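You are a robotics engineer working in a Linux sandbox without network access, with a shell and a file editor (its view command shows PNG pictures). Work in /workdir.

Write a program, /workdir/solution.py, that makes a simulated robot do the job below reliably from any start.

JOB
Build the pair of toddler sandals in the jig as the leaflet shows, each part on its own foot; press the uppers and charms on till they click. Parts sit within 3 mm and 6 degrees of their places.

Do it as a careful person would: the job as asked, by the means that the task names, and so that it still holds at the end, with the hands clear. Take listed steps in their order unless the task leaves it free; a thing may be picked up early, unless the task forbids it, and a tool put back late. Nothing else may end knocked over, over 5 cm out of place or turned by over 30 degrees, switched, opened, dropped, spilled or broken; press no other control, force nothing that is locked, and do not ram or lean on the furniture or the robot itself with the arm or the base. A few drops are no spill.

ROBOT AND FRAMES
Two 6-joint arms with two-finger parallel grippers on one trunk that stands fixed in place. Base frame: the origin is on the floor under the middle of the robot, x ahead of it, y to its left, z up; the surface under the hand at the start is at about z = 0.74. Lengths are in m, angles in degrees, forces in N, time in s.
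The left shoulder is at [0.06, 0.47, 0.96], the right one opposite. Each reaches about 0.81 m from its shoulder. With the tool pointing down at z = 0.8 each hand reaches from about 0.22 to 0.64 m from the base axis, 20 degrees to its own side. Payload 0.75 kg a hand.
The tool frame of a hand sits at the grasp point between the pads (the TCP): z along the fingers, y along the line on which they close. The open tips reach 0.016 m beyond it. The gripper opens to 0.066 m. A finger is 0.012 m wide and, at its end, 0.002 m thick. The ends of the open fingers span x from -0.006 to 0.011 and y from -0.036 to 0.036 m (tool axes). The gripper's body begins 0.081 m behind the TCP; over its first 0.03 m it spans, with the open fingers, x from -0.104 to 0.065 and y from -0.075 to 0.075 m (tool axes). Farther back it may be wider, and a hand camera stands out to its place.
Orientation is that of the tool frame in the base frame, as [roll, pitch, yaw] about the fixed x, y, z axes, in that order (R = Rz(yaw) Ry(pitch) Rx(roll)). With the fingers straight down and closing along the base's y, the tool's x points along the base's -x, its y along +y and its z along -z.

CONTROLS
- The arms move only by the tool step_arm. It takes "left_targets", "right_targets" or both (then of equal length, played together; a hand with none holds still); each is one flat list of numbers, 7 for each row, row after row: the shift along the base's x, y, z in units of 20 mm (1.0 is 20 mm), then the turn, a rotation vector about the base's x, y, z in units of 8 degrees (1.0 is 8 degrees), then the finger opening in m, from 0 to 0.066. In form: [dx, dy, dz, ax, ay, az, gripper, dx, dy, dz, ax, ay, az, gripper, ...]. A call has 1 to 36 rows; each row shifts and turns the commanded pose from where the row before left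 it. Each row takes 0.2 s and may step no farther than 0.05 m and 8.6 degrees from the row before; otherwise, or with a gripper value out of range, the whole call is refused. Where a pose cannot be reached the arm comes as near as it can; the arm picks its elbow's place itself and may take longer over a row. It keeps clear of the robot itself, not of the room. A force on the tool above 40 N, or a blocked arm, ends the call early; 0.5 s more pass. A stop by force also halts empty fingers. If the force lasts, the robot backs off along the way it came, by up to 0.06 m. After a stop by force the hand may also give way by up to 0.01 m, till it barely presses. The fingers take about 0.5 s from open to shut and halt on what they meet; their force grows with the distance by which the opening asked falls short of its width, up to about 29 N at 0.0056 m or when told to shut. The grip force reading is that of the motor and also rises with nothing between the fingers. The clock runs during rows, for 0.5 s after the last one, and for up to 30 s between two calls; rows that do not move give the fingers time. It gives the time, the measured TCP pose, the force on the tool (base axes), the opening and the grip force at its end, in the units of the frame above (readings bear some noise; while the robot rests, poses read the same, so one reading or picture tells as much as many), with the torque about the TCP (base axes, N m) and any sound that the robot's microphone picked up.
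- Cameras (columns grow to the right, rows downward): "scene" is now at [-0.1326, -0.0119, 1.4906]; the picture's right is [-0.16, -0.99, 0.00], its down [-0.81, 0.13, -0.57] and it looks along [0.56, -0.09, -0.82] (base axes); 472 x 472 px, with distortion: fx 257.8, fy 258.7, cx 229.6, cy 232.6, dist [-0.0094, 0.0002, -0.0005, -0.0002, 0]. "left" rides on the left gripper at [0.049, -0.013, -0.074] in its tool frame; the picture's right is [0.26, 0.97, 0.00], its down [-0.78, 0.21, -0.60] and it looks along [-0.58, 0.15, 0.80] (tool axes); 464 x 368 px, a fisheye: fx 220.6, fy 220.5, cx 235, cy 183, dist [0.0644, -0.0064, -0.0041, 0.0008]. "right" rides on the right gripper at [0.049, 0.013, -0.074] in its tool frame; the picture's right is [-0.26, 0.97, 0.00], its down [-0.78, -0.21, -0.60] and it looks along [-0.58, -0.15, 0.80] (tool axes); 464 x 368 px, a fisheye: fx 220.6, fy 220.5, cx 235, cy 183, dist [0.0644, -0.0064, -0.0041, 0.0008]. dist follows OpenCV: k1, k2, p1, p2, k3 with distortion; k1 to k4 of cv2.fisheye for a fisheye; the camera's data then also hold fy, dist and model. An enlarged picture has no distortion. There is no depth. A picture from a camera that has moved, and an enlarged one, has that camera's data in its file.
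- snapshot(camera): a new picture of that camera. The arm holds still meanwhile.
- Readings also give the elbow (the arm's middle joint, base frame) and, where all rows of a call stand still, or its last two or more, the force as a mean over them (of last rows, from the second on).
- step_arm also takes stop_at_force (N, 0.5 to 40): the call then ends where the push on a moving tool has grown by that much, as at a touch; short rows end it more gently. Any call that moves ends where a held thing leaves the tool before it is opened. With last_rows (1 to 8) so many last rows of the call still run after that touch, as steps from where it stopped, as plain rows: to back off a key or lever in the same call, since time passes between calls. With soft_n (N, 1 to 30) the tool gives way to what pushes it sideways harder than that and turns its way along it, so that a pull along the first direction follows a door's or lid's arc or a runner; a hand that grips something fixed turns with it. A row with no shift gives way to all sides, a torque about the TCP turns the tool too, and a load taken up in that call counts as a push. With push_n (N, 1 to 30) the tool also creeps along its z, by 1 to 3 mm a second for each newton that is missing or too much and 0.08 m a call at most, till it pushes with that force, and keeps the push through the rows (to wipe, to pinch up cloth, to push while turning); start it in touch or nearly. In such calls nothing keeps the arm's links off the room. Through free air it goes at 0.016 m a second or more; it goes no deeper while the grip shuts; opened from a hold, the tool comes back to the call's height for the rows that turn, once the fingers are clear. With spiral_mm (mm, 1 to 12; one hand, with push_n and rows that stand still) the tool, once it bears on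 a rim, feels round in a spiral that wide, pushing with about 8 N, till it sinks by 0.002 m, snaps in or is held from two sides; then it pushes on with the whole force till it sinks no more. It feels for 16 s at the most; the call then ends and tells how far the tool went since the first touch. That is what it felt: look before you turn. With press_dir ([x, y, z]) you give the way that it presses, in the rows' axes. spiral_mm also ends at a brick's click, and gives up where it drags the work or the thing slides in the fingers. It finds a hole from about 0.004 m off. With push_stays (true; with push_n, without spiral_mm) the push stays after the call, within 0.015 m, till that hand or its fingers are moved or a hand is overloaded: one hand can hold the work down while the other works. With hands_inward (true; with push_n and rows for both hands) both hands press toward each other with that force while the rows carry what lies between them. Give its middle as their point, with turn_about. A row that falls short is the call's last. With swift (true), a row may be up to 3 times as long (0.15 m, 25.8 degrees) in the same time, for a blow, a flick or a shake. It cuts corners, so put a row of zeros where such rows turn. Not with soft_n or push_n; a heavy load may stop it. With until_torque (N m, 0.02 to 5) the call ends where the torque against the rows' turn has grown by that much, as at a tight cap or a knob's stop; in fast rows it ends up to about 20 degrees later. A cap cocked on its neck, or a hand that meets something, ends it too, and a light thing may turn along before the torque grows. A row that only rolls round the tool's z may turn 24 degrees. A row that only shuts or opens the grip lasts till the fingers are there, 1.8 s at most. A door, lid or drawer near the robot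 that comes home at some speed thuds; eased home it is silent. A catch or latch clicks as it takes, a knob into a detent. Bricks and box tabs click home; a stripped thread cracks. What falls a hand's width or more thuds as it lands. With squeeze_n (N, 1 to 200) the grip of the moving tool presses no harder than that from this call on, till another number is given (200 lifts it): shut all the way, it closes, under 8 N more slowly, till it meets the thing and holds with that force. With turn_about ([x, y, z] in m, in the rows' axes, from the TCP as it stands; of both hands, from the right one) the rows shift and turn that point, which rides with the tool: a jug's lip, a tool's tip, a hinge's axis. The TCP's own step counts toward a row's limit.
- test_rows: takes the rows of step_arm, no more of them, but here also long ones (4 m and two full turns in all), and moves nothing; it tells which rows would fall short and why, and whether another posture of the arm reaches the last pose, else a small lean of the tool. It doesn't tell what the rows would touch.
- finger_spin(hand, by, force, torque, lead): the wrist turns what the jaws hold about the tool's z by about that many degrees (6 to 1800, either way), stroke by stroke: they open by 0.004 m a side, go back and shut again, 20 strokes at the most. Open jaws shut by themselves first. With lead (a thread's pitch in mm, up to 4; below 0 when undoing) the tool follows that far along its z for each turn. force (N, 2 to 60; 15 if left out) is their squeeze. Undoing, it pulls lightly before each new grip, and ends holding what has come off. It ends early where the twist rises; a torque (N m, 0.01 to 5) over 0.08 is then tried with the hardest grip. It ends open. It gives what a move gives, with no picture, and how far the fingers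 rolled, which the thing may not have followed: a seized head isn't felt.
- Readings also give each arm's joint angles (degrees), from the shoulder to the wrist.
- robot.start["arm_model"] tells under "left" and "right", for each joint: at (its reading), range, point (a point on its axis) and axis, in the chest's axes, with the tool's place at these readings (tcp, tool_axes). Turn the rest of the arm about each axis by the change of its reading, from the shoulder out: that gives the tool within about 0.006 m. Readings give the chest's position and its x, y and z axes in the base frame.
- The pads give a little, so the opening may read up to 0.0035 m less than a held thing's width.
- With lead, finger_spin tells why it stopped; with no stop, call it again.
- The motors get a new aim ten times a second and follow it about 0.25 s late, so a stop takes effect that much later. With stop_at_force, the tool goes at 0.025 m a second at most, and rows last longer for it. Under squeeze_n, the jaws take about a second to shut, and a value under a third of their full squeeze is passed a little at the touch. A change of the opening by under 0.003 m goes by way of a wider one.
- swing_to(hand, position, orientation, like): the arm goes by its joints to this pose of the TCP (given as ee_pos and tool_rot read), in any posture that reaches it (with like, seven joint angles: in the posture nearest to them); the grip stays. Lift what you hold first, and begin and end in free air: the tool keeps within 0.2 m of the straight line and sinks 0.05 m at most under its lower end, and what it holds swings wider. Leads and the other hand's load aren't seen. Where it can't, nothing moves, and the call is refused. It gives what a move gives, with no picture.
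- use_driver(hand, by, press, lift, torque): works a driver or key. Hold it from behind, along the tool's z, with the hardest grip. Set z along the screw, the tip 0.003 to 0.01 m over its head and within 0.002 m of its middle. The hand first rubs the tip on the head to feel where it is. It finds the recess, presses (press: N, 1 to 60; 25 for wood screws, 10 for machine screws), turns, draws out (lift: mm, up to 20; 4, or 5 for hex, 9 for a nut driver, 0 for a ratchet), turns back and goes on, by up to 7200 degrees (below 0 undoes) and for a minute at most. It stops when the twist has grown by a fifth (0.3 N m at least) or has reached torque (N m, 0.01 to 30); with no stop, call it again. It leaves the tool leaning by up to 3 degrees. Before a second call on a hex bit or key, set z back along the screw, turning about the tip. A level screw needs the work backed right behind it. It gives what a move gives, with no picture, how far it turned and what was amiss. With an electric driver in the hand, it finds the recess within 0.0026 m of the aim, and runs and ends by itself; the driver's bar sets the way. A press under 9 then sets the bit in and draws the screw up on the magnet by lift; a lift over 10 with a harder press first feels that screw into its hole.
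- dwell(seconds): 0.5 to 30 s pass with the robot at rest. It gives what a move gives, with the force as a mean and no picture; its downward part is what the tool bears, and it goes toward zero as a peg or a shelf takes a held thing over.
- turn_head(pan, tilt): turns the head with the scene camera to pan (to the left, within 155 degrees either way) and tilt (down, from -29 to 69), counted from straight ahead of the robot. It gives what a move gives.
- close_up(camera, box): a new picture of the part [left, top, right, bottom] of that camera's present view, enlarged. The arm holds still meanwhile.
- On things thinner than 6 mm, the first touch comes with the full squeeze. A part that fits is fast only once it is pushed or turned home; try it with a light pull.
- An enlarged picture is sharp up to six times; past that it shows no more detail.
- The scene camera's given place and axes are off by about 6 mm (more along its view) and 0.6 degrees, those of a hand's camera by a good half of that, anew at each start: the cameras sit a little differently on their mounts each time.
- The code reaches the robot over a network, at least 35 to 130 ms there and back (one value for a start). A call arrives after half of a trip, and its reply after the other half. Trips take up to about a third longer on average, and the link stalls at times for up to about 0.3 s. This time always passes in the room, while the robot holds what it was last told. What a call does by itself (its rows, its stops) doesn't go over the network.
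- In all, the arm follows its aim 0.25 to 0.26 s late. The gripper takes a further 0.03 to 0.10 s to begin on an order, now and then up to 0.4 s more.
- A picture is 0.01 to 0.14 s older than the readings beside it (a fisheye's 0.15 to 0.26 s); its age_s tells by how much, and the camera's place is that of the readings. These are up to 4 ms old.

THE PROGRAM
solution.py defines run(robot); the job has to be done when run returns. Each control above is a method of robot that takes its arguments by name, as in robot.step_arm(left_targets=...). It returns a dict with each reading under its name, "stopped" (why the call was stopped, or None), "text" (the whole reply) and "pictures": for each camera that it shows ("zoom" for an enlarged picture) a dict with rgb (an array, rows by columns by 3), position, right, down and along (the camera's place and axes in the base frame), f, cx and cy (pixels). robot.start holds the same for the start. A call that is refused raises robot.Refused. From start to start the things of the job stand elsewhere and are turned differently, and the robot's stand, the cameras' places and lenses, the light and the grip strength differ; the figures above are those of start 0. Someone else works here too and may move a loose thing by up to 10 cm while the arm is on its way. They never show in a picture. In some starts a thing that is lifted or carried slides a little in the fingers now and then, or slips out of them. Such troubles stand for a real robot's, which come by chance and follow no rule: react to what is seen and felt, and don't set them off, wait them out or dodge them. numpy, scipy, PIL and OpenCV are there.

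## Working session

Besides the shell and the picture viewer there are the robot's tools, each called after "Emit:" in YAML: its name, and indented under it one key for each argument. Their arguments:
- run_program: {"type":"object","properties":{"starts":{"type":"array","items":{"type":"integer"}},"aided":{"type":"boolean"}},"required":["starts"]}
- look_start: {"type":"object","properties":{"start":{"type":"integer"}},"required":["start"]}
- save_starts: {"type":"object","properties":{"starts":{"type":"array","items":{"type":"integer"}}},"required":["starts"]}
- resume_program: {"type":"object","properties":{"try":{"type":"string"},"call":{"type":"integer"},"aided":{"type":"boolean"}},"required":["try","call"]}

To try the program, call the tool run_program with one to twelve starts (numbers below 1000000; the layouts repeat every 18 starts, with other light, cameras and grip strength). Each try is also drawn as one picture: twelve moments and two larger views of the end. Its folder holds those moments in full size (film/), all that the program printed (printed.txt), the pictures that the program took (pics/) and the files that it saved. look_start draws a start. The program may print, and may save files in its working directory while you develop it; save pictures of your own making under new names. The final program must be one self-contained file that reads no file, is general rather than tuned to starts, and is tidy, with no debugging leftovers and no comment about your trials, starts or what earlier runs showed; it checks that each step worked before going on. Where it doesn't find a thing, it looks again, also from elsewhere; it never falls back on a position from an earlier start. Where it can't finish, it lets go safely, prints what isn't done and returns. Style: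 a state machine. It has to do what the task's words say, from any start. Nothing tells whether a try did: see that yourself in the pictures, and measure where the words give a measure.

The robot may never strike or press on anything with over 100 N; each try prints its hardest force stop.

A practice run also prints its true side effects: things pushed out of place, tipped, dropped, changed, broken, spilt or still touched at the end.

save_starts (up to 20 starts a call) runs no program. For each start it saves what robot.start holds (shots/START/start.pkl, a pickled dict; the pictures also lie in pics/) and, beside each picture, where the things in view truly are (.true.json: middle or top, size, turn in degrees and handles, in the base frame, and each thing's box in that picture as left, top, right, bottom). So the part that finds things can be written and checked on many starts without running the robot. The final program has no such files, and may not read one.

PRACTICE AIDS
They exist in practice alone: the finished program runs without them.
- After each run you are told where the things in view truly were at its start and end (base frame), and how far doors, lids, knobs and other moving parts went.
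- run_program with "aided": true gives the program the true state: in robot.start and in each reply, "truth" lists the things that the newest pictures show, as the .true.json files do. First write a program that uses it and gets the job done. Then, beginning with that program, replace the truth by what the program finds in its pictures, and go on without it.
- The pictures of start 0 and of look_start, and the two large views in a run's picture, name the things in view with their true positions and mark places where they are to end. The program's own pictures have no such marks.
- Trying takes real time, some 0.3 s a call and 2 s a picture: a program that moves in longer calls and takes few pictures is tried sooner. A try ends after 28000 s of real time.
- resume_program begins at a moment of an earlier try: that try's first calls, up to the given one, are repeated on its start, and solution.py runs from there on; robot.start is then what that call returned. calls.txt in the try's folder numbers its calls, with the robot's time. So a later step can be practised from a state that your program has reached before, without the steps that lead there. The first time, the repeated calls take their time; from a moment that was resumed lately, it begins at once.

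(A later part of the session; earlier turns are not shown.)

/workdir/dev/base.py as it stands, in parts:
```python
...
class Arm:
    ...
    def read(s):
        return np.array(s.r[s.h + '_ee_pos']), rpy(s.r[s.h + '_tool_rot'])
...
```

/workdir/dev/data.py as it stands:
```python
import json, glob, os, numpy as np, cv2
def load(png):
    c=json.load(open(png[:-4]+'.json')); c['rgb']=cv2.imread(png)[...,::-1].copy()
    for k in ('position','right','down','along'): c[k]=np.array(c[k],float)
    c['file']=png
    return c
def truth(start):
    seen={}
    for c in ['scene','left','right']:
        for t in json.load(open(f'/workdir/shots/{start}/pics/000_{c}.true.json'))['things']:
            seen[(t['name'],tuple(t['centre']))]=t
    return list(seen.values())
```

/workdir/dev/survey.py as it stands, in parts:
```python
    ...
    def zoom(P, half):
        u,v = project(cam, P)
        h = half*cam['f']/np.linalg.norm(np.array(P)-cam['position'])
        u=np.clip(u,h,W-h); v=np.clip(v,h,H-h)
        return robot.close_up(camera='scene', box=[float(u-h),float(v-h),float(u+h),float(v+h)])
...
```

View /tmp/a.png

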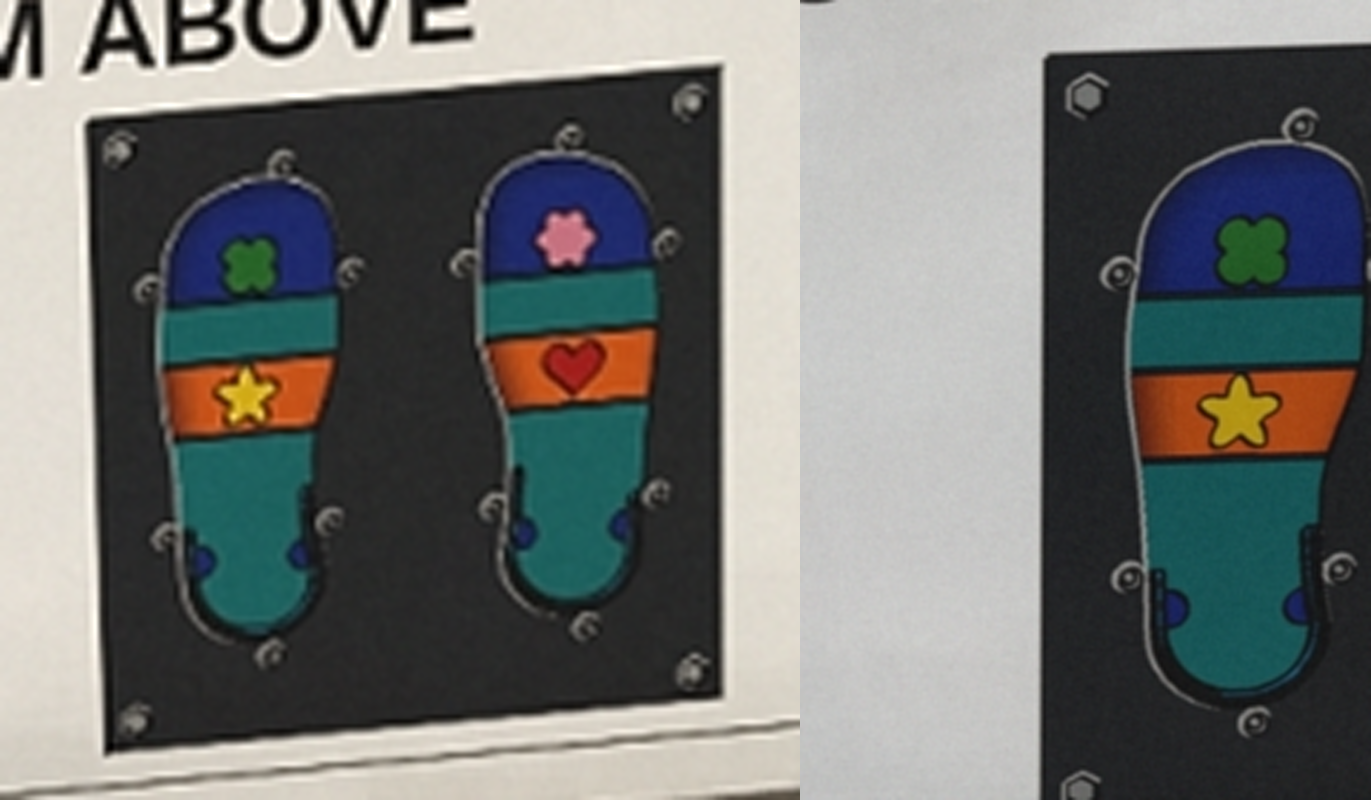

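```bash
mkdir -p /workdir/src; cd /workdir; cat > src/10_geometry.py <<'EOF'
import cv2
import numpy as np
from scipy.interpolate import CubicSpline, PchipInterpolator
from scipy.spatial import Delaunay
from scipy.spatial.transform import Rotation

# ---------------------------------------------------------------- poses

MM = 0.001
UP = np.array([0.0, 0.0, 1.0])


def turn(axis, degrees):
    """Rotation matrix about the x, y or z axis."""
    c, s = np.cos(np.radians(degrees)), np.sin(np.radians(degrees))
    i, j = {'x': (1, 2), 'y': (2, 0), 'z': (0, 1)}[axis]
    R = np.eye(3)
    R[i, i], R[i, j], R[j, i], R[j, j] = c, -s, s, c
    return R


def pose(position=(0, 0, 0), R=None):
    T = np.eye(4)
    T[:3, 3] = position
    if R is not None:
        T[:3, :3] = R
    return T


def flat(x, y, z, yaw):
    return pose((x, y, z), turn('z', yaw))


def inverse(T):
    return pose(-T[:3, :3].T @ T[:3, 3], T[:3, :3].T)


def apply(T, points):
    return points @ T[:3, :3].T + T[:3, 3]


def shifted(T, by):
    return pose(T[:3, 3] + by, T[:3, :3])


def twist(d):
    """Pose from a shift (m) and a rotation vector (rad)."""
    return pose(d[:3], cv2.Rodrigues(np.array(d[3:], float))[0])


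def untwist(T):
    return np.r_[T[:3, 3], Rotation.from_matrix(T[:3, :3]).as_rotvec()]


def yaw_of(T):
    return np.degrees(np.arctan2(T[1, 0] - T[0, 1], T[0, 0] + T[1, 1]))


def tilt_of(T):
    return np.degrees(np.arccos(np.clip(T[2, 2], -1, 1)))


def wrap(angle, period=360.0):
    return (angle + period / 2) % period - period / 2


def spread(xy, z, tilt, yaw):
    """Uncertainty of a pose along its own axes, given in mm and degrees."""
    return np.r_[np.array([xy, xy, z]) * MM, np.radians([tilt, tilt, yaw])]
EOF
cat > src/20_mesh.py <<'EOF'


# ---------------------------------------------------------------- meshes

COLOURS = ('any', 'black', 'grey', 'white', 'brown', 'teal', 'cyan', 'navy', 'orange', 'yellow', 'purple',
           'pink', 'green', 'red', 'wood')
COLOUR = {name: i for i, name in enumerate(COLOURS)}


def ring(xy, z):
    return np.c_[xy, np.broadcast_to(z, len(xy))]


def oval(centre, a, b=None, n=16):
    t = np.linspace(0, 2 * np.pi, n, endpoint=False)
    return np.asarray(centre) + np.c_[a * np.cos(t), (b or a) * np.sin(t)]


def normals(loop):
    """Outward normals of a loop that runs counter-clockwise."""
    t = np.roll(loop, -1, 0) - np.roll(loop, 1, 0)
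    return t[:, ::-1] * (1, -1) / np.linalg.norm(t, axis=1, keepdims=True)


def subdivide(loop, n):
    step = (np.roll(loop, -1, 0) - loop)[:, None] * (np.arange(n) / n)[:, None]
    return (loop[:, None] + step).reshape(-1, loop.shape[1])


class Mesh:
    """Coloured triangles, built in mm. Each edge keeps the far corners of its two faces (-1: always drawn)."""

    def __init__(self):
        self.vertices, self.faces, self.colours, self.edges = [], [], [], []

    def _add(self, points):
        first = sum(len(v) for v in self.vertices)
        self.vertices.append(np.asarray(points, float))
        return first + np.arange(len(points))

    def skin(self, rings, colours, closed=True):
        """A surface through rings of points, with one colour for each band."""
        rings = np.asarray(rings, float)
        index = self._add(rings.reshape(-1, 3)).reshape(rings.shape[:2])
        if closed:
            index = np.c_[index, index[:, 0]]
        bands, n = index.shape[0] - 1, index.shape[1] - 1
        colours = [colours] * bands if isinstance(colours, str) else colours
        for i in range(bands + 1):
            drawn = i in (0, bands) or colours[i] != colours[i - 1]
            for j in range(n):
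                far = (-1, -1) if drawn else (index[i - 1, j], index[i + 1, j + 1])
                self.edges.append((index[i, j], index[i, j + 1], *far))
        for i in range(bands):
            for j in range(n):
                a, b, c, d = index[i, j], index[i, j + 1], index[i + 1, j + 1], index[i + 1, j]
                self.faces += [(a, b, c), (a, c, d)]
                self.colours += [COLOUR[colours[i]]] * 2
                self.edges.append((a, c, b, d))
                self.edges.append((a, d, c, index[i, (j - 1) % n]) if closed or j else (a, d, -1, -1))
            if not closed:
                self.edges.append((index[i, n], index[i + 1, n], -1, -1))

    def sheet(self, loop, place, colour, drawn=False):
        """A filled polygon, put at a height or mapped onto a surface by a function."""
        index = self._add(place(loop) if callable(place) else ring(loop, place))
        contour = loop.astype(np.float32)
        for triangle in Delaunay(loop, qhull_options='QJ').simplices:
            if cv2.pointPolygonTest(contour, tuple(loop[triangle].mean(0)), True) > 1e-3:
                self.faces.append(tuple(index[triangle]))
                self.colours.append(COLOUR[colour])
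        if drawn:
            self.edges += [(a, b, -1, -1) for a, b in zip(index, np.roll(index, -1))]

    def prism(self, loop, low, high, colour, side=None):
        self.skin([ring(loop, low), ring(loop, high)], side or colour)
        self.sheet(loop, high, colour)

    def post(self, centre, profile, colour, n=10):
        """A round post with a profile of (radius, height) pairs."""
        self.skin([ring(oval(centre, r, n=n), z) for r, z in profile], colour)
        self.sheet(oval(centre, profile[-1][0], n=n), profile[-1][1], colour)

    def letter(self, foot, centre, height, place, colour, ground):
        """Prints L or R so that it reads rightly once the mesh of a right foot is mirrored."""
        flip = (1, 1) if foot == 'L' else (-1, 1)
        for k, loop in enumerate(LETTERS[foot]):
            points = subdivide(np.array(loop), 2 if foot == 'R' else 3) * flip * height + centre
            self.sheet(points, lambda xy: place(xy, 0.06 * (k + 1)), ground if k else colour, drawn=True)

    def finish(self, foot='L', origin=(0, 0, 0)):
        self.vertices = (np.concatenate(self.vertices) - origin) * MM * ((1, 1, 1) if foot == 'L' else (-1, 1, 1))
        self.faces, self.colours, self.edges = np.array(self.faces), np.array(self.colours), np.array(self.edges)
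        self.low, self.high = self.vertices.min(0), self.vertices.max(0)
        self.middle = (self.low + self.high) / 2
        self.radius = np.linalg.norm(self.vertices - self.middle, axis=1).max()
        return self
EOF
cat > src/30_shapes.py <<'EOF'


# ---------------------------------------------------------------- the parts' shapes
# All in mm for the left foot, in the axes of its sole: x to the right, y to the toe. The right foot is its mirror.

LETTERS = {
    'L': [[(-0.375, -0.5), (0.375, -0.5), (0.375, -0.338), (-0.165, -0.338), (-0.165, 0.5), (-0.375, 0.5)]],
    'R': [[(-0.46, -0.5), (-0.25, -0.5), (-0.25, -0.12), (-0.005, -0.12), (0.225, -0.5), (0.46, -0.5),
           (0.19, -0.085), (0.34, 0.01), (0.405, 0.2), (0.35, 0.38), (0.22, 0.475), (0.04, 0.5), (-0.46, 0.5)],
          [(-0.25, 0.04), (0.03, 0.04), (0.15, 0.08), (0.195, 0.19), (0.15, 0.3), (0.02, 0.338), (-0.25, 0.338)]]}
#PARAMS
THICK = 8.0


def sole_outline(n=96):
    points = np.reshape(S['outline'], (-1, 2))
    spline = CubicSpline(np.arange(len(points) + 1), np.r_[points, points[:1]], bc_type='periodic')
    return spline(np.linspace(0, len(points), n, endpoint=False))


def pegs():
    return np.reshape(S['pegs'], (3, 2, 2))


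def level(z):
    return lambda xy, lift: ring(xy, z + lift)


def sole_mesh(kind, foot):
    mesh = Mesh()
    colour = {'outsole': 'brown', 'midsole': 'white', 'footbed': 'teal'}[kind]
    mesh.prism(sole_outline(), 0, THICK, colour, 'any' if kind == 'midsole' else None)
    mesh.letter(foot, S['sole letter'][:2], S['sole letter'][2], level(THICK), 'black' if kind == 'midsole' else 'white', colour)
    peg, shoulder, tip, hole = S['peg']
    for centre in pegs().reshape(-1, 2):
        if kind == 'outsole':
            mesh.post(centre, [(peg, THICK), (peg, shoulder), (0.5, tip)], colour, n=8)
        else:
            mesh.sheet(oval(centre, hole, n=12), THICK + 0.05, 'any', drawn=True)
    if kind == 'midsole':
        for x, y, a, b in (S['ball hole'], S['heel hole']):
            mesh.sheet(oval((x, y), a, b, 32), THICK + 0.05, 'any', drawn=True)
    return mesh.finish(foot)


def cushion_mesh(kind):
    mesh = Mesh()
    mesh.prism(oval((0, 0), *S[kind], n=40), 0, THICK + 0.1, 'yellow' if kind == 'ball cushion' else 'purple')
    return mesh.finish()


def charm_mesh(kind):
    """A charm as it is worn; its radii run from the middle of a lobe to the notch beside it."""
    colour, lobes, first_lobe = CHARMS[kind]
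    radii = S[kind]
    period = np.r_[radii, radii[-2:0:-1]]
    angles = np.radians(first_lobe) + np.linspace(0, 2 * np.pi, len(period) * lobes, endpoint=False)
    mesh = Mesh()
    mesh.prism(np.tile(period, lobes)[:, None] * np.c_[np.cos(angles), np.sin(angles)], 0, THICK, colour)
    return mesh.finish()


CHARMS = {'clover': ('green', 4, 45), 'star': ('yellow', 5, 90), 'flower': ('pink', 6, 0), 'heart': ('red', 1, -90)}


def add_sockets(mesh, row, colour):
    radius, height = S['socket']
    for centre in pegs()[row]:
        mesh.post(centre, [(radius, 0), (radius, height)], colour, n=12)


def arched_mesh(kind, foot):
    """A toe cap or strap: arches across the sole, lined and trimmed in cyan, with a stud on top."""
    colour, row = ('navy', 0) if kind == 'toe cap' else ('orange', 1)
    stations = np.reshape(S[kind], (-1, 4))
    ys = stations[:, 0]
    section = PchipInterpolator(ys, stations[:, 1:])
    power, wall, trim = S[kind + ' shell']
    t = np.linspace(0, np.pi, 21)
    t = t - 0.35 * np.sin(2 * t)
    across, up = np.sign(np.cos(t)) * np.abs(np.cos(t)) ** (2 / power), np.abs(np.sin(t)) ** (2 / power)

    def arch(y, inset=0.0):
        left, right, height = section(y)
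        half = (right - left) / 2 - inset
        return np.c_[(left + right) / 2 + half * across, np.full(len(t), y), max(height - inset, 0.1) * up]

    def on_top(xy, lift):
        left, right, height = section(xy[:, 1]).T
        u = np.abs(2 * xy[:, 0] - left - right) / (right - left)
        return ring(xy, height * (1 - u ** power) ** (1 / power) + lift)

    inner = np.r_[ys[0], ys[0] + trim, (ys[:-1] + ys[1:]) / 2, ys[1:-1], ys[-1] - trim / 2 * (1 + row), ys[-1]]
    inner = np.sort(inner)
    mesh = Mesh()
    outside = ['cyan'] + [colour] * (len(inner) - 3) + ['cyan']
    mesh.skin([arch(ys[0], wall)] + [arch(y) for y in inner] + [arch(y, wall) for y in ys[::-1]],
              ['cyan'] + outside + ['cyan'] * len(ys), closed=False)
    add_sockets(mesh, row, colour)
    x, y, seat = S[kind + ' stud']
    disc, stud, shoulder, tip = S['stud']
    mesh.post((x, y), [(disc, seat - 3), (disc, seat)], colour, n=16)
    mesh.post((x, y), [(stud, seat), (stud, seat + shoulder), (stud / 2, seat + tip)], colour)
    left, right, y_letter, height = S[kind + ' letters']
    for x_letter in (left, right):
        mesh.letter(foot, (x_letter, y_letter), height, on_top, 'white', colour)
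    return mesh.finish(foot, (x, y, 0))


def heel_cup_mesh(foot):
    """An upright wall round the heel."""
    table = np.reshape(S['heel cup'], (-1, 3))
    path = CubicSpline(np.arange(len(table)), table)(np.linspace(0, len(table) - 1, 2 * len(table) - 1))
    tangent = np.gradient(path[:, :2], axis=0)
    out = tangent[:, ::-1] * (1, -1) / np.linalg.norm(tangent, axis=1, keepdims=True)
    wall, trim, lean = S['heel cup shell']
    xy, top = path[:, :2], path[:, 2]
    high = xy + out * (lean * top / 40)[:, None]
    rings = [ring(xy, 0), ring(high, top - trim), ring(high, top), ring(high - wall * out, top), ring(xy - wall * out, 0)]
    mesh = Mesh()
    mesh.skin(rings, ['navy', 'cyan', 'cyan', 'cyan'], closed=False)
    add_sockets(mesh, 2, 'navy')
    back = np.abs(xy[:, 0]) < 19

    def on_back(xz, lift):
        return np.c_[xz[:, 0], np.interp(xz[:, 0], xy[back, 0], xy[back, 1]) - lean * xz[:, 1] / 40 - 0.2 - lift, xz[:, 1]]

    mesh.letter(foot, S['heel cup letter'][:2], S['heel cup letter'][2], on_back, 'white', 'navy')
    return mesh.finish(foot, (*pegs()[2].mean(0), 0))


def jig_mesh():
    """The jig's plate, with its top at z = 0."""
    mesh = Mesh()
    half_x, half_y, thick, foot_x, foot_y, line = S['jig']
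    plate = np.array([(-half_x, -half_y), (half_x, -half_y), (half_x, half_y), (-half_x, half_y)])
    mesh.prism(plate, -thick, 0, 'grey')
    outline = sole_outline()
    middle, width = line + 0 * thick, S['jig line'][0]
    for foot, side in (('L', 1), ('R', -1)):
        bands = [(outline + d * normals(outline) + (-foot_x, foot_y)) * (side, 1) for d in (middle - width, middle + width)]
        mesh.skin([ring(band, 0.05) for band in bands], 'white')
        for centre in np.reshape(S['jig pins'], (-1, 2)):
            mesh.post((centre + (-foot_x, foot_y)) * (side, 1), np.reshape(S['jig pin'], (-1, 2)), 'any', n=8)
    left, right, y, height = S['jig letters']
    mesh.letter('L', (left, y), height, level(0), 'white', 'grey')
    mesh.letter('R', (-right, y), height, lambda xy, lift: ring(xy * (-1, 1), lift), 'white', 'grey')
    return mesh.finish()


def part_mesh(kind, foot):
    if kind in ('outsole', 'midsole', 'footbed'):
        return sole_mesh(kind, foot)
    if kind in ('toe cap', 'strap'):
        return arched_mesh(kind, foot)
    if kind == 'heel cup':
        return heel_cup_mesh(foot)
    return charm_mesh(kind) if kind in CHARMS else cushion_mesh(kind)
EOF
cat > /tmp/t.py <<'EOF'
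import json, numpy as np
o=[[0.5,-79.3],[8.5,-78.0],[14.9,-74.4],[20.5,-68.8],[23.9,-61.6],[24.4,-53.7],[22.8,-45.9],[22.0,-37.9],[21.4,-29.9],[21.2,-21.9],[21.5,-14.0],[23.1,-6.1],[25.5,1.5],[28.0,9.1],[30.2,16.8],[31.0,24.8],[31.0,32.8],[30.8,40.7],[30.5,48.7],[30.3,56.7],[28.8,64.6],[25.3,71.7],[19.2,76.8],[11.5,78.8],[3.5,79.3],[-4.3,78.1],[-11.8,75.2],[-18.4,70.7],[-23.7,64.8],[-27.1,57.6],[-28.5,49.7],[-29.4,41.8],[-30.7,33.9],[-31.0,25.9],[-30.9,17.9],[-30.0,9.9],[-29.0,2.0],[-27.9,-5.9],[-26.8,-13.8],[-26.2,-21.8],[-25.6,-29.8],[-25.0,-37.8],[-24.7,-45.8],[-24.5,-53.8],[-23.5,-61.7],[-20.1,-68.9],[-14.5,-74.5],[-7.4,-78.1]]
o=np.array(o)*[1.01,1]
heel=[(-24.5,-38,20),(-24.3,-46,29),(-24.1,-54,35),(-23,-62,39),(-19.6,-69,40),(-14,-74.3,40),(-7,-77.8,40),(0.5,-78.9,40),(8.3,-77.6,40),(14.7,-74.1,40),(20.2,-68.5,40),(23.5,-61.5,40),(24.1,-53.7,38),(22.6,-45.9,34),(21.7,-36,28),(21.1,-26,20)]
S={'outline':o.ravel().round(2).tolist(),
'pegs':[-24.1,46.6,24.1,46.6,-24.9,6.1,20.6,6.1,-20.1,-49.4,16.9,-49.4],
'peg':[2.0,27,30,2.6],'sole letter':[-1.1,-21.6,18],'ball hole':[0,29,14.3,15.6],'heel hole':[0,-51.5,11.6,13.5],
'ball cushion':[13.5,14.5],'heel cushion':[11,13],
'star':[11.2,10.9,10.0,8.6,7.4,6.5,6.1],'flower':[10.9,10.8,10.5,10.0,9.4,8.6,8.0],'clover':[11.0,10.9,10.7,10.3,9.7,8.9,7.6],
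'heart':[10.9,9.6,8.8,8.3,7.9,7.9,7.9,8.0,8.2,8.6,9.1,9.7,10.3,10.8,11.1,11.1,11.0,10.6,10.1,9.4,8.5,7.4,6.0,4.9,3.6],
'socket':[4.8,8.5],'stud':[7.5,2.3,3.5,5.0],
'toe cap':[39,-30,31,28, 50,-28.5,30.5,27, 60,-26,29.8,23.5, 68,-21,27,18, 74,-13.5,23,11.5, 78.5,-2,12.5,3],
'toe cap shell':[2.7,2.5,1.2],'toe cap stud':[0.8,50,29],'toe cap letters':[-15,16.5,48.5,10],
'strap':[-6,-27.7,23,37, 6,-29.5,27,38, 18,-31,30.5,37.5],
'strap shell':[2.7,2.5,1.2],'strap stud':[-1.2,6,40],'strap letters':[-16,14,6,11],
'heel cup':np.ravel(heel).tolist(),'heel cup shell':[2.5,1.2,0.0],'heel cup letter':[0,20,16],
'jig':[108.7,107,8,55.5,4.5,0.0],'jig line':[0.6],'jig pins':[12.4,83.5,-34.6,44,35.8,44,-30.4,-40,27.4,-40,5.6,-84],'jig pin':[3.5,0,3.5,5,1.2,9],
'jig letters':[-28.5,29.5,-91.5,20]}
json.dump(S,open('src/params.json','w'))
EOF
python3 /tmp/t.py
cat > src/40_vision.py <<'EOF'


# ---------------------------------------------------------------- pictures and colours

WOOD = np.array([200.0, 165.0, 112.0])
# hue and its tolerance, then the ranges of saturation and of brightness, in a picture balanced on the table's wood
LOOKS = np.array([
    (0, 999, -1, 2, -1, 9),              # any
    (0, 999, -1, 2, -1, 0.24),           # black
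    (0, 999, -1, 0.4, 0.1, 0.55),        # grey
    (0, 999, -1, 0.27, 0.5, 9),          # white
    (28, 8, 0.6, 2, 0.1, 0.78),          # brown
    (181, 14, 0.35, 2, 0.12, 9),         # teal
    (192, 14, 0.35, 2, 0.12, 9),         # cyan
    (232, 20, 0.35, 2, 0.08, 9),         # navy
    (19, 9, 0.55, 2, 0.25, 9),           # orange
    (51, 8, 0.5, 2, 0.35, 9),            # yellow
    (274, 18, 0.25, 2, 0.2, 9),          # purple
    (337, 18, 0.17, 0.62, 0.4, 9),       # pink
    (125, 35, 0.22, 2, 0.1, 9),          # green
    (358, 11, 0.5, 2, 0.2, 9),           # red
    (36, 9, 0.27, 0.6, 0.35, 9),         # wood
], np.float32)


def likeness(hsv, colour):
    """How well pixels match a colour, from 0 to 1. The colour may be an array that fits the pixels' shape."""
    hue, tolerance, s_low, s_high, v_low, v_high = np.moveaxis(LOOKS[colour], -1, 0)
    h, s, v = hsv[..., 0], hsv[..., 1], hsv[..., 2]
    return (np.clip(0.5 + (tolerance - np.abs(wrap(h - hue))) / (0.7 * np.minimum(tolerance, 20)), 0, 1)
            * np.clip(0.5 + np.minimum(s - s_low, s_high - s) / 0.12, 0, 1)
            * np.clip(0.5 + np.minimum(v - v_low, v_high - v) / 0.1, 0, 1))


def wood_gain(rgb):
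    """Gains that give the table's wood its standard colour, or None where too little wood is in view."""
    pixels = rgb[::3, ::3].reshape(-1, 1, 3).astype(np.float32)
    h, s, v = cv2.cvtColor(pixels, cv2.COLOR_RGB2HSV)[:, 0].T
    woody = (h > 12) & (h < 62) & (s > 0.2) & (s < 0.66) & (v > 60)
    if woody.mean() < 0.06:
        return None
    return WOOD / np.median(pixels[woody & (v >= np.median(v[woody])), 0], axis=0)


class Picture:
    """One picture; `mount` is the camera's pose in the frame that carries it."""

    def __init__(self, data, gain=None):
        self.raw = data['rgb']
        self.size = np.array(self.raw.shape[1::-1])
        self.focal = np.array([data['f'], data.get('fy', data['f'])], float)
        self.centre = np.array([data['cx'], data['cy']], float)
        self.dist = data.get('dist')
        self.fisheye = data.get('model') == 'fisheye'
        axes = np.array([data['right'], data['down'], data['along']], float).T
        self.stated = pose(data['position'], Rotation.from_matrix(axes).as_matrix())
        self.mount = self.stated
        self.gain = wood_gain(self.raw) if gain is None else gain
        if self.gain is None:
            self.gain = np.ones(3)
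        self.rgb = (self.raw * (self.gain / 255)).astype(np.float32)

    def hsv(self):
        return cv2.cvtColor(self.rgb, cv2.COLOR_RGB2HSV)

    def _bent(self, angle):
        """Distance from the picture's centre, in focal lengths, of a ray at this angle to the axis."""
        if self.fisheye:
            return angle * np.polyval([*self.dist[::-1], 1], angle ** 2)
        r = np.tan(np.minimum(angle, 1.4))
        return r if self.dist is None else r * np.polyval([self.dist[1], self.dist[0], 1], np.minimum(r, 2) ** 2)

    def project(self, points):
        """Pixels of points given in the camera's axes."""
        r = np.maximum(np.hypot(points[..., 0], points[..., 1]), 1e-12)
        scale = self._bent(np.minimum(np.arctan2(r, points[..., 2]), 1.5)) / r
        return self.centre + self.focal * points[..., :2] * scale[..., None]

    def rays(self, pixels):
        xy = (pixels - self.centre) / self.focal
        r = np.maximum(np.hypot(xy[..., 0], xy[..., 1]), 1e-12)
        table = np.linspace(0, 1.4, 2000)
        angle = np.interp(r, self._bent(table), table)
        return np.concatenate([xy * (np.sin(angle) / r)[..., None], np.cos(angle)[..., None]], -1)

    def shows(self, pixels, margin=3):
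        inside = ((pixels > margin) & (pixels < self.size - 1 - margin)).all(-1)
        return inside & (np.linalg.norm(pixels - self.centre, axis=-1) < 1.12 * self.focal[0]) if self.fisheye else inside

    def sample(self, pixels):
        pixels = pixels.astype(np.float32)
        return cv2.remap(self.rgb, pixels[..., 0], pixels[..., 1], cv2.INTER_LINEAR, borderMode=cv2.BORDER_REPLICATE)


# ---------------------------------------------------------------- fitting meshes to pictures

class Body:
    """A mesh at a pose, in the room or (carried) in the frame that carries the camera.

    `doubt` tells how far a fit may move it; None holds it fixed. A mute body only hides others."""

    def __init__(self, mesh, T, doubt=None, carried=False, mute=False):
        self.mesh, self.T, self.prior, self.doubt, self.carried, self.mute = mesh, T, T, doubt, carried, mute
        self.seen, self.support = 0, 0.0

    def in_camera(self, picture, eye):
        return inverse(picture.mount) @ (self.T if self.carried else inverse(eye) @ self.T)


def cast(rays, bodies, poses):
    """Distance, colour and body index of the first thing that each ray meets."""
    depth = np.full(len(rays), np.inf)
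    colour, owner = np.zeros(len(rays), int), np.full(len(rays), -1)
    for k, (body, T) in enumerate(zip(bodies, poses)):
        mesh = body.mesh
        middle = apply(T, mesh.middle)
        near = np.flatnonzero(middle @ middle - (rays @ middle) ** 2 < mesh.radius ** 2)
        if not len(near):
            continue
        a, b, c = apply(T, mesh.vertices)[mesh.faces].transpose(1, 0, 2)
        sides = np.array([np.cross(a, b), np.cross(b, c), np.cross(c, a)])
        volume = np.einsum('ij,ij->i', sides[0], c)
        sides = (sides * np.sign(volume)[:, None]).transpose(0, 2, 1).astype(np.float32)
        for chunk in np.array_split(near, 1 + len(near) * len(volume) // 400000):
            d = rays[chunk].astype(np.float32)
            u, v, w = d @ sides[0], d @ sides[1], d @ sides[2]
            i, j = np.nonzero(np.minimum(np.minimum(u, v), w) > 0)
            t = np.abs(volume[j]) / (u[i, j] + v[i, j] + w[i, j])
            order = np.argsort(-t)
            i, j, t = chunk[i[order]], j[order], t[order]
            nearer = t < depth[i]
            depth[i[nearer]], colour[i[nearer]], owner[i[nearer]] = t[nearer], mesh.colours[j[nearer]], k
    return depth, colour, owner


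class Edges:
    """Points on the bodies' visible colour edges in one picture."""

    def __init__(self, picture, eye, bodies, spacing=4.0):
        poses = [body.in_camera(picture, eye) for body in bodies]
        found = [self._candidates(picture, k, body.mesh, T, spacing)
                 for k, (body, T) in enumerate(zip(bodies, poses)) if not body.mute]
        owner, ends, share, local, point, pixel, normal = (np.concatenate(column) for column in zip(*found))
        rays = picture.rays(np.concatenate([pixel, pixel - 0.3 * normal, pixel + 0.3 * normal]))
        depth, colour, hit = (a.reshape(3, -1) for a in cast(rays, bodies, poses))
        mute = np.array([body.mute for body in bodies] + [False])
        keep = ((depth[0] > np.linalg.norm(point, axis=1) - 0.4 * MM) & (colour[1] != colour[2])
                & (((hit[1] == owner) & (colour[1] > 0)) | ((hit[2] == owner) & (colour[2] > 0))) & ~mute[hit[1:]].any(0))
        swap = (hit[1] != owner) | (colour[1] == 0)
        self.picture, self.owner, self.local = picture, owner[keep], local[keep]
        self.ends, self.share = ends[keep], share[keep]
        self.normal = np.where(swap[:, None], -normal, normal)[keep]
        self.inside, self.outside = np.where(swap, colour[2], colour[1])[keep], np.where(swap, colour[1], colour[2])[keep]

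    @staticmethod
    def _candidates(picture, k, mesh, T, spacing):
        v = apply(T, mesh.vertices)
        a, b, c, d = mesh.edges.T
        plane = np.cross(v[a], v[b])
        drawn = (c < 0) | (np.einsum('ij,ij->i', plane, v[c]) * np.einsum('ij,ij->i', plane, v[d]) > 0)
        ends = mesh.edges[drawn & (v[a, 2] > 0.005) & (v[b, 2] > 0.005), :2]
        length = np.linalg.norm(picture.project(v[ends[:, 0]]) - picture.project(v[ends[:, 1]]), axis=1)
        run = np.r_[0, np.cumsum(np.minimum(length, 600))]
        at = np.arange(spacing / 2, run[-1], spacing)
        which = np.searchsorted(run, at) - 1
        ends, share = ends[which], ((at - run[which]) / np.diff(run)[which])[:, None]
        local = mesh.vertices[ends[:, 0]] * (1 - share) + mesh.vertices[ends[:, 1]] * share
        point = apply(T, local)
        pixel = picture.project(point)
        along = picture.project(point + 0.01 * (v[ends[:, 1]] - v[ends[:, 0]])) - pixel
        normal = along[:, ::-1] * (1, -1) / np.maximum(np.linalg.norm(along, axis=1, keepdims=True), 1e-12)
        keep = picture.shows(pixel)
        return [column[keep] for column in (np.full(len(at), k), ends, share, local, point, pixel, normal)]

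    def locate(self, eye, bodies):
        self.poses = np.array([body.in_camera(self.picture, eye) for body in bodies])[self.owner]
        self.point = np.einsum('nij,nj->ni', self.poses[:, :3, :3], self.local) + self.poses[:, :3, 3]
        self.pixel = self.picture.project(self.point)

    def search(self, reach):
        """Looks across each edge for the step between its two colours."""
        gap = 4
        offsets = np.arange(-reach - gap / 2, reach + gap / 2 + 0.1, 0.5)
        line = self.pixel[:, None] + offsets[:, None] * self.normal[:, None]
        side = (self.normal[:, ::-1] * (1, -1))[:, None]
        rgb = sum(self.picture.sample(line + k * side) for k in (-0.8, 0, 0.8)) / 3
        hsv = cv2.cvtColor(rgb, cv2.COLOR_RGB2HSV)
        slope = np.linalg.norm(rgb[:, 2:] - rgb[:, :-2], axis=2)
        before, here, after = (slope[:, gap - 1 + k:len(offsets) - gap - 1 + k] for k in (-1, 0, 1))
        inner, outer = likeness(hsv, self.inside[:, None]), likeness(hsv, self.outside[:, None])
        n = here.shape[1]
        inner_here = np.maximum(inner[:, :n], inner[:, 2:n + 2])
        inner_there = np.minimum(inner[:, -n:], inner[:, -n - 2:-2])
        outer_there = np.maximum(outer[:, -n:], outer[:, -n - 2:-2])
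        match = inner_here * (1 - 0.85 * inner_there) * (0.4 + 0.6 * outer_there)
        strength = np.minimum(here / 0.05, 1) * match * (here >= before) * (here > after)
        offsets = offsets[gap:-gap]
        best = (strength * np.sqrt(here) * np.exp(-(offsets / reach) ** 2)).argmax(1)
        before, here, after, self.weight = (a[np.arange(len(best)), best] for a in (before, here, after, strength))
        fine = 0.25 * (after - before) / np.maximum(2 * here - before - after, 1e-9)
        self.found = self.pixel + (offsets[best] + np.clip(fine, -0.25, 0.25))[:, None] * self.normal

    def misses(self):
        return np.einsum('ij,ij->i', self.found - self.pixel, self.normal)

    def slopes(self):
        """Change of each edge's position in the picture with the point's place in the camera's axes."""
        moved = self.picture.project(self.point[:, None] + 1e-5 * np.eye(3))
        return np.einsum('nkj,nj->nk', moved - self.pixel[:, None], self.normal) / 1e-5


def fit(pictures, eye, doubt, bodies, reaches=(10, 6, 4, 2.5), spacing=4.0):
    """Moves the camera's carrier (`eye`) and the bodies till their edges lie on those in the pictures.

    Returns the eye's pose and its covariance. Each body is told how many edge points it has in view
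    (`seen`) and which share of them was found in place (`support`)."""
    prior = eye
    doubts = np.concatenate([np.full(6, 1e-7) if d is None else d for d in [doubt] + [b.doubt for b in bodies]])
    in_room = np.array([not body.carried for body in bodies])
    for reach in reaches:
        sets = [Edges(picture, eye, bodies, spacing) for picture in pictures]
        sets = [edges for edges in sets if len(edges.owner)]
        for edges in sets:
            edges.locate(eye, bodies)
            edges.search(reach)
        for scale in (reach / 2, reach / 4, reach / 6):
            offset = np.concatenate([untwist(inverse(prior) @ eye)] + [untwist(inverse(b.prior) @ b.T) for b in bodies])
            normal, pull = np.diag(doubts ** -2.0), -offset / doubts ** 2
            for edges in sets:
                miss, slope = edges.misses(), edges.slopes()
                rows = np.zeros((len(miss), len(bodies) + 1, 6))
                g = slope @ edges.picture.mount[:3, :3].T
                rows[:, 0] = -np.c_[g, np.cross(apply(edges.picture.mount, edges.point), g)] * in_room[edges.owner, None]
                g = np.einsum('ni,nij->nj', slope, edges.poses[:, :3, :3])
                rows[np.arange(len(miss)), edges.owner + 1] = np.c_[g, np.cross(edges.local, g)]
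                rows = rows.reshape(len(miss), -1)
                weight = edges.weight / (1 + (miss / scale) ** 2) / max(1.0, scale) ** 2
                normal += rows.T @ (rows * weight[:, None])
                pull += rows.T @ (miss * weight)
            covariance = np.linalg.inv(normal * np.outer(doubts, doubts)) * np.outer(doubts, doubts)
            steps = (covariance @ pull).reshape(-1, 6)
            eye = eye @ twist(steps[0])
            for body, step in zip(bodies, steps[1:]):
                body.T = body.T @ twist(step)
            for edges in sets:
                edges.locate(eye, bodies)
    for k, body in enumerate(bodies):
        good = [((edges.weight > 0.15) & (np.abs(edges.misses()) < 1.2))[edges.owner == k] for edges in sets]
        good = np.concatenate(good + [np.zeros(0, bool)])
        body.seen, body.support = len(good), good.mean() if len(good) else 0.0
        body.error = np.sqrt(np.diag(covariance)[6 * k + 6:6 * k + 12])
    return eye, covariance[:6, :6]
EOF
cat > dev/lib.py <<'EOF'
import glob, json, pickle, sys, time
def _src(upto):
    txt=''.join(open(f).read() for f in sorted(glob.glob('/workdir/src/[0-9]*.py')) if int(f.split('/')[-1][:2])<=upto)
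    return txt.replace('#PARAMS',"S = {k: np.array(v, float) for k, v in json.load(open('/workdir/src/params.json')).items()}")
exec(compile(_src(99),'/tmp/all.py','exec')); open('/tmp/all.py','w').write(_src(99))
exec(open('/workdir/dev/data.py').read())
np.set_printoptions(precision=2,suppress=True,linewidth=200)
def overlay(pic,eye,bodies,scale=2,spacing=3,crop=None,found=True):
    im=cv2.resize(pic.raw,None,fx=scale,fy=scale,interpolation=cv2.INTER_CUBIC)
    e=Edges(pic,eye,bodies,spacing)
    if len(e.owner):
        e.locate(eye,bodies); e.search(2.5); m=e.misses()
        for p,w,d in zip(e.pixel,e.weight,m):
            c=(0,255,0) if (w>0.15 and abs(d)<1.2) else (255,0,255)
            cv2.circle(im,tuple(int(round(v*8)) for v in (p+0.5)*scale-0.5),6,c,-1,cv2.LINE_AA,3)
        if crop:
            sel=e.pixel if crop is True else e.pixel[e.owner==crop-1]
            c=(sel.min(0)+sel.max(0))/2; h=np.ptp(sel,axis=0).max()/2+10
            a=np.maximum((c-h)*scale,0).astype(int); b=((c+h)*scale).astype(int); im=im[a[1]:b[1],a[0]:b[0]]
    return im
def sheet(ims,out,cols=3,size=500,labels=None):
    rows=(len(ims)+cols-1)//cols; hh=min(size,max(int(size*im.shape[0]/im.shape[1]) for im in ims)); W=np.zeros((rows*hh,cols*size,3),np.uint8)
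    for k,im in enumerate(ims):
        s=min(size/im.shape[1],hh/im.shape[0]); im=cv2.resize(im,None,fx=s,fy=s,interpolation=cv2.INTER_AREA if s<1 else cv2.INTER_CUBIC)[:hh,:size].copy()
        if labels: cv2.putText(im,str(labels[k]),(3,14),0,0.45,(255,0,0),1,cv2.LINE_AA)
        W[(k//cols)*hh:(k//cols)*hh+im.shape[0],(k%cols)*size:(k%cols)*size+im.shape[1]]=im
    cv2.imwrite(out,W[...,::-1])
TNAME={'outsole':'outsole','midsole':'midsole','footbed':'footbed','toe cap':'toe cap','instep strap':'strap','heel cup':'heel cup'}
_M={}
def mesh_of(kind,foot='L',fresh=False):
    if fresh or (kind,foot) not in _M: _M[kind,foot]=jig_mesh() if kind=='jig' else part_mesh(kind,foot)
    return _M[kind,foot]
def kind_of(name):
    if name.endswith('cushion'): return name,'L'
    if name.endswith('charm'): return name.split()[0],'L'
    return TNAME[name.split(' ',1)[1]],name[0].upper()
def true_pose(t):
    k=kind_of(t['name']); m=mesh_of(*k)
    T=flat(t['centre'][0],t['centre'][1],0.74,t['yaw'])
    return k,T@pose((-m.middle[0],-m.middle[1],0))
EOF
cat > /tmp/t.py <<'EOF'
exec(open('dev/lib.py').read())
t0=time.time()
B=[]
for t in truth(0):
    k,T=true_pose(t); B.append(Body(mesh_of(*k),T,spread(0.4,0.01,0.01,0.4))); print(k,len(B[-1].mesh.faces),((B[-1].mesh.high-B[-1].mesh.low)*1000).round(1),t['size'])
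B.append(Body(mesh_of('jig'),flat(0.457,-0.113,0.748,-90),spread(10,0.01,0.01,3)))
print(time.time()-t0)
pics=[Picture(load(f)) for f in sorted(glob.glob('runs/002_start0/pics/*zoom.png'))[-3:]]
eye,cov=fit(pics,np.eye(4),spread(10,10,1,1),B,(16,10,6,4,2.5))
print(time.time()-t0,untwist(eye)*1000,[round(b.support,2) for b in B],B[-1].T[:3,3]*1000,yaw_of(B[-1].T))
sheet([overlay(p,eye,B) for p in pics],'/tmp/a.png',3,660)
EOF
python3 /tmp/t.py
```

```text
('outsole', 'L') 530 [ 62.7 158.6  30. ] [0.063, 0.159, 0.03]
('midsole', 'L') 422 [ 62.7 158.6   8.1] [0.063, 0.159, 0.008]
('footbed', 'L') 362 [ 62.7 158.6   8.1] [0.063, 0.159, 0.008]
('heel cushion', 'L') 118 [22.  26.   8.1] [0.022, 0.026, 0.008]
('ball cushion', 'L') 118 [27.  29.   8.1] [0.027, 0.029, 0.008]
('outsole', 'R') 550 [ 62.7 158.6  30. ] [0.063, 0.159, 0.03]
('midsole', 'R') 442 [ 62.7 158.6   8.1] [0.063, 0.159, 0.008]
('footbed', 'R') 382 [ 62.7 158.6   8.1] [0.063, 0.159, 0.008]
('heel cushion', 'L') 118 [22.  26.   8.1] [0.022, 0.026, 0.008]
('ball cushion', 'L') 118 [27.  29.   8.1] [0.027, 0.029, 0.008]
('toe cap', 'L') 954 [61.  39.5 34. ] [0.062, 0.04, 0.034]
('clover', 'L') 142 [19. 19.  8.] [0.019, 0.019, 0.008]
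('strap', 'L') 594 [61.5 24.  45. ] [0.062, 0.024, 0.045]
('star', 'L') 178 [21.3 20.6  8. ] [0.022, 0.021, 0.008]
('heel cup', 'L') 324 [49.  53.1 40.1] [0.051, 0.052, 0.04]
('toe cap', 'R') 994 [61.  39.5 34. ] [0.062, 0.04, 0.034]
0.11620831489562988
0.8232789039611816 [-10.26   6.44   8.8    1.99   6.24  -2.53] [np.float64(0.99), np.float64(0.94), np.float64(0.99), np.float64(0.74), np.float64(0.9), np.float64(0.95), np.float64(0.87), np.float64(0.84), np.float64(0.8), np.float64(0.95), np.float64(0.8), np.float64(0.9), np.float64(0.53), np.float64(0.64), np.float64(0.76), np.float64(0.71), np.float64(0.62)] [ 456.91 -110.21  748.  ] -90.0230782894684
```

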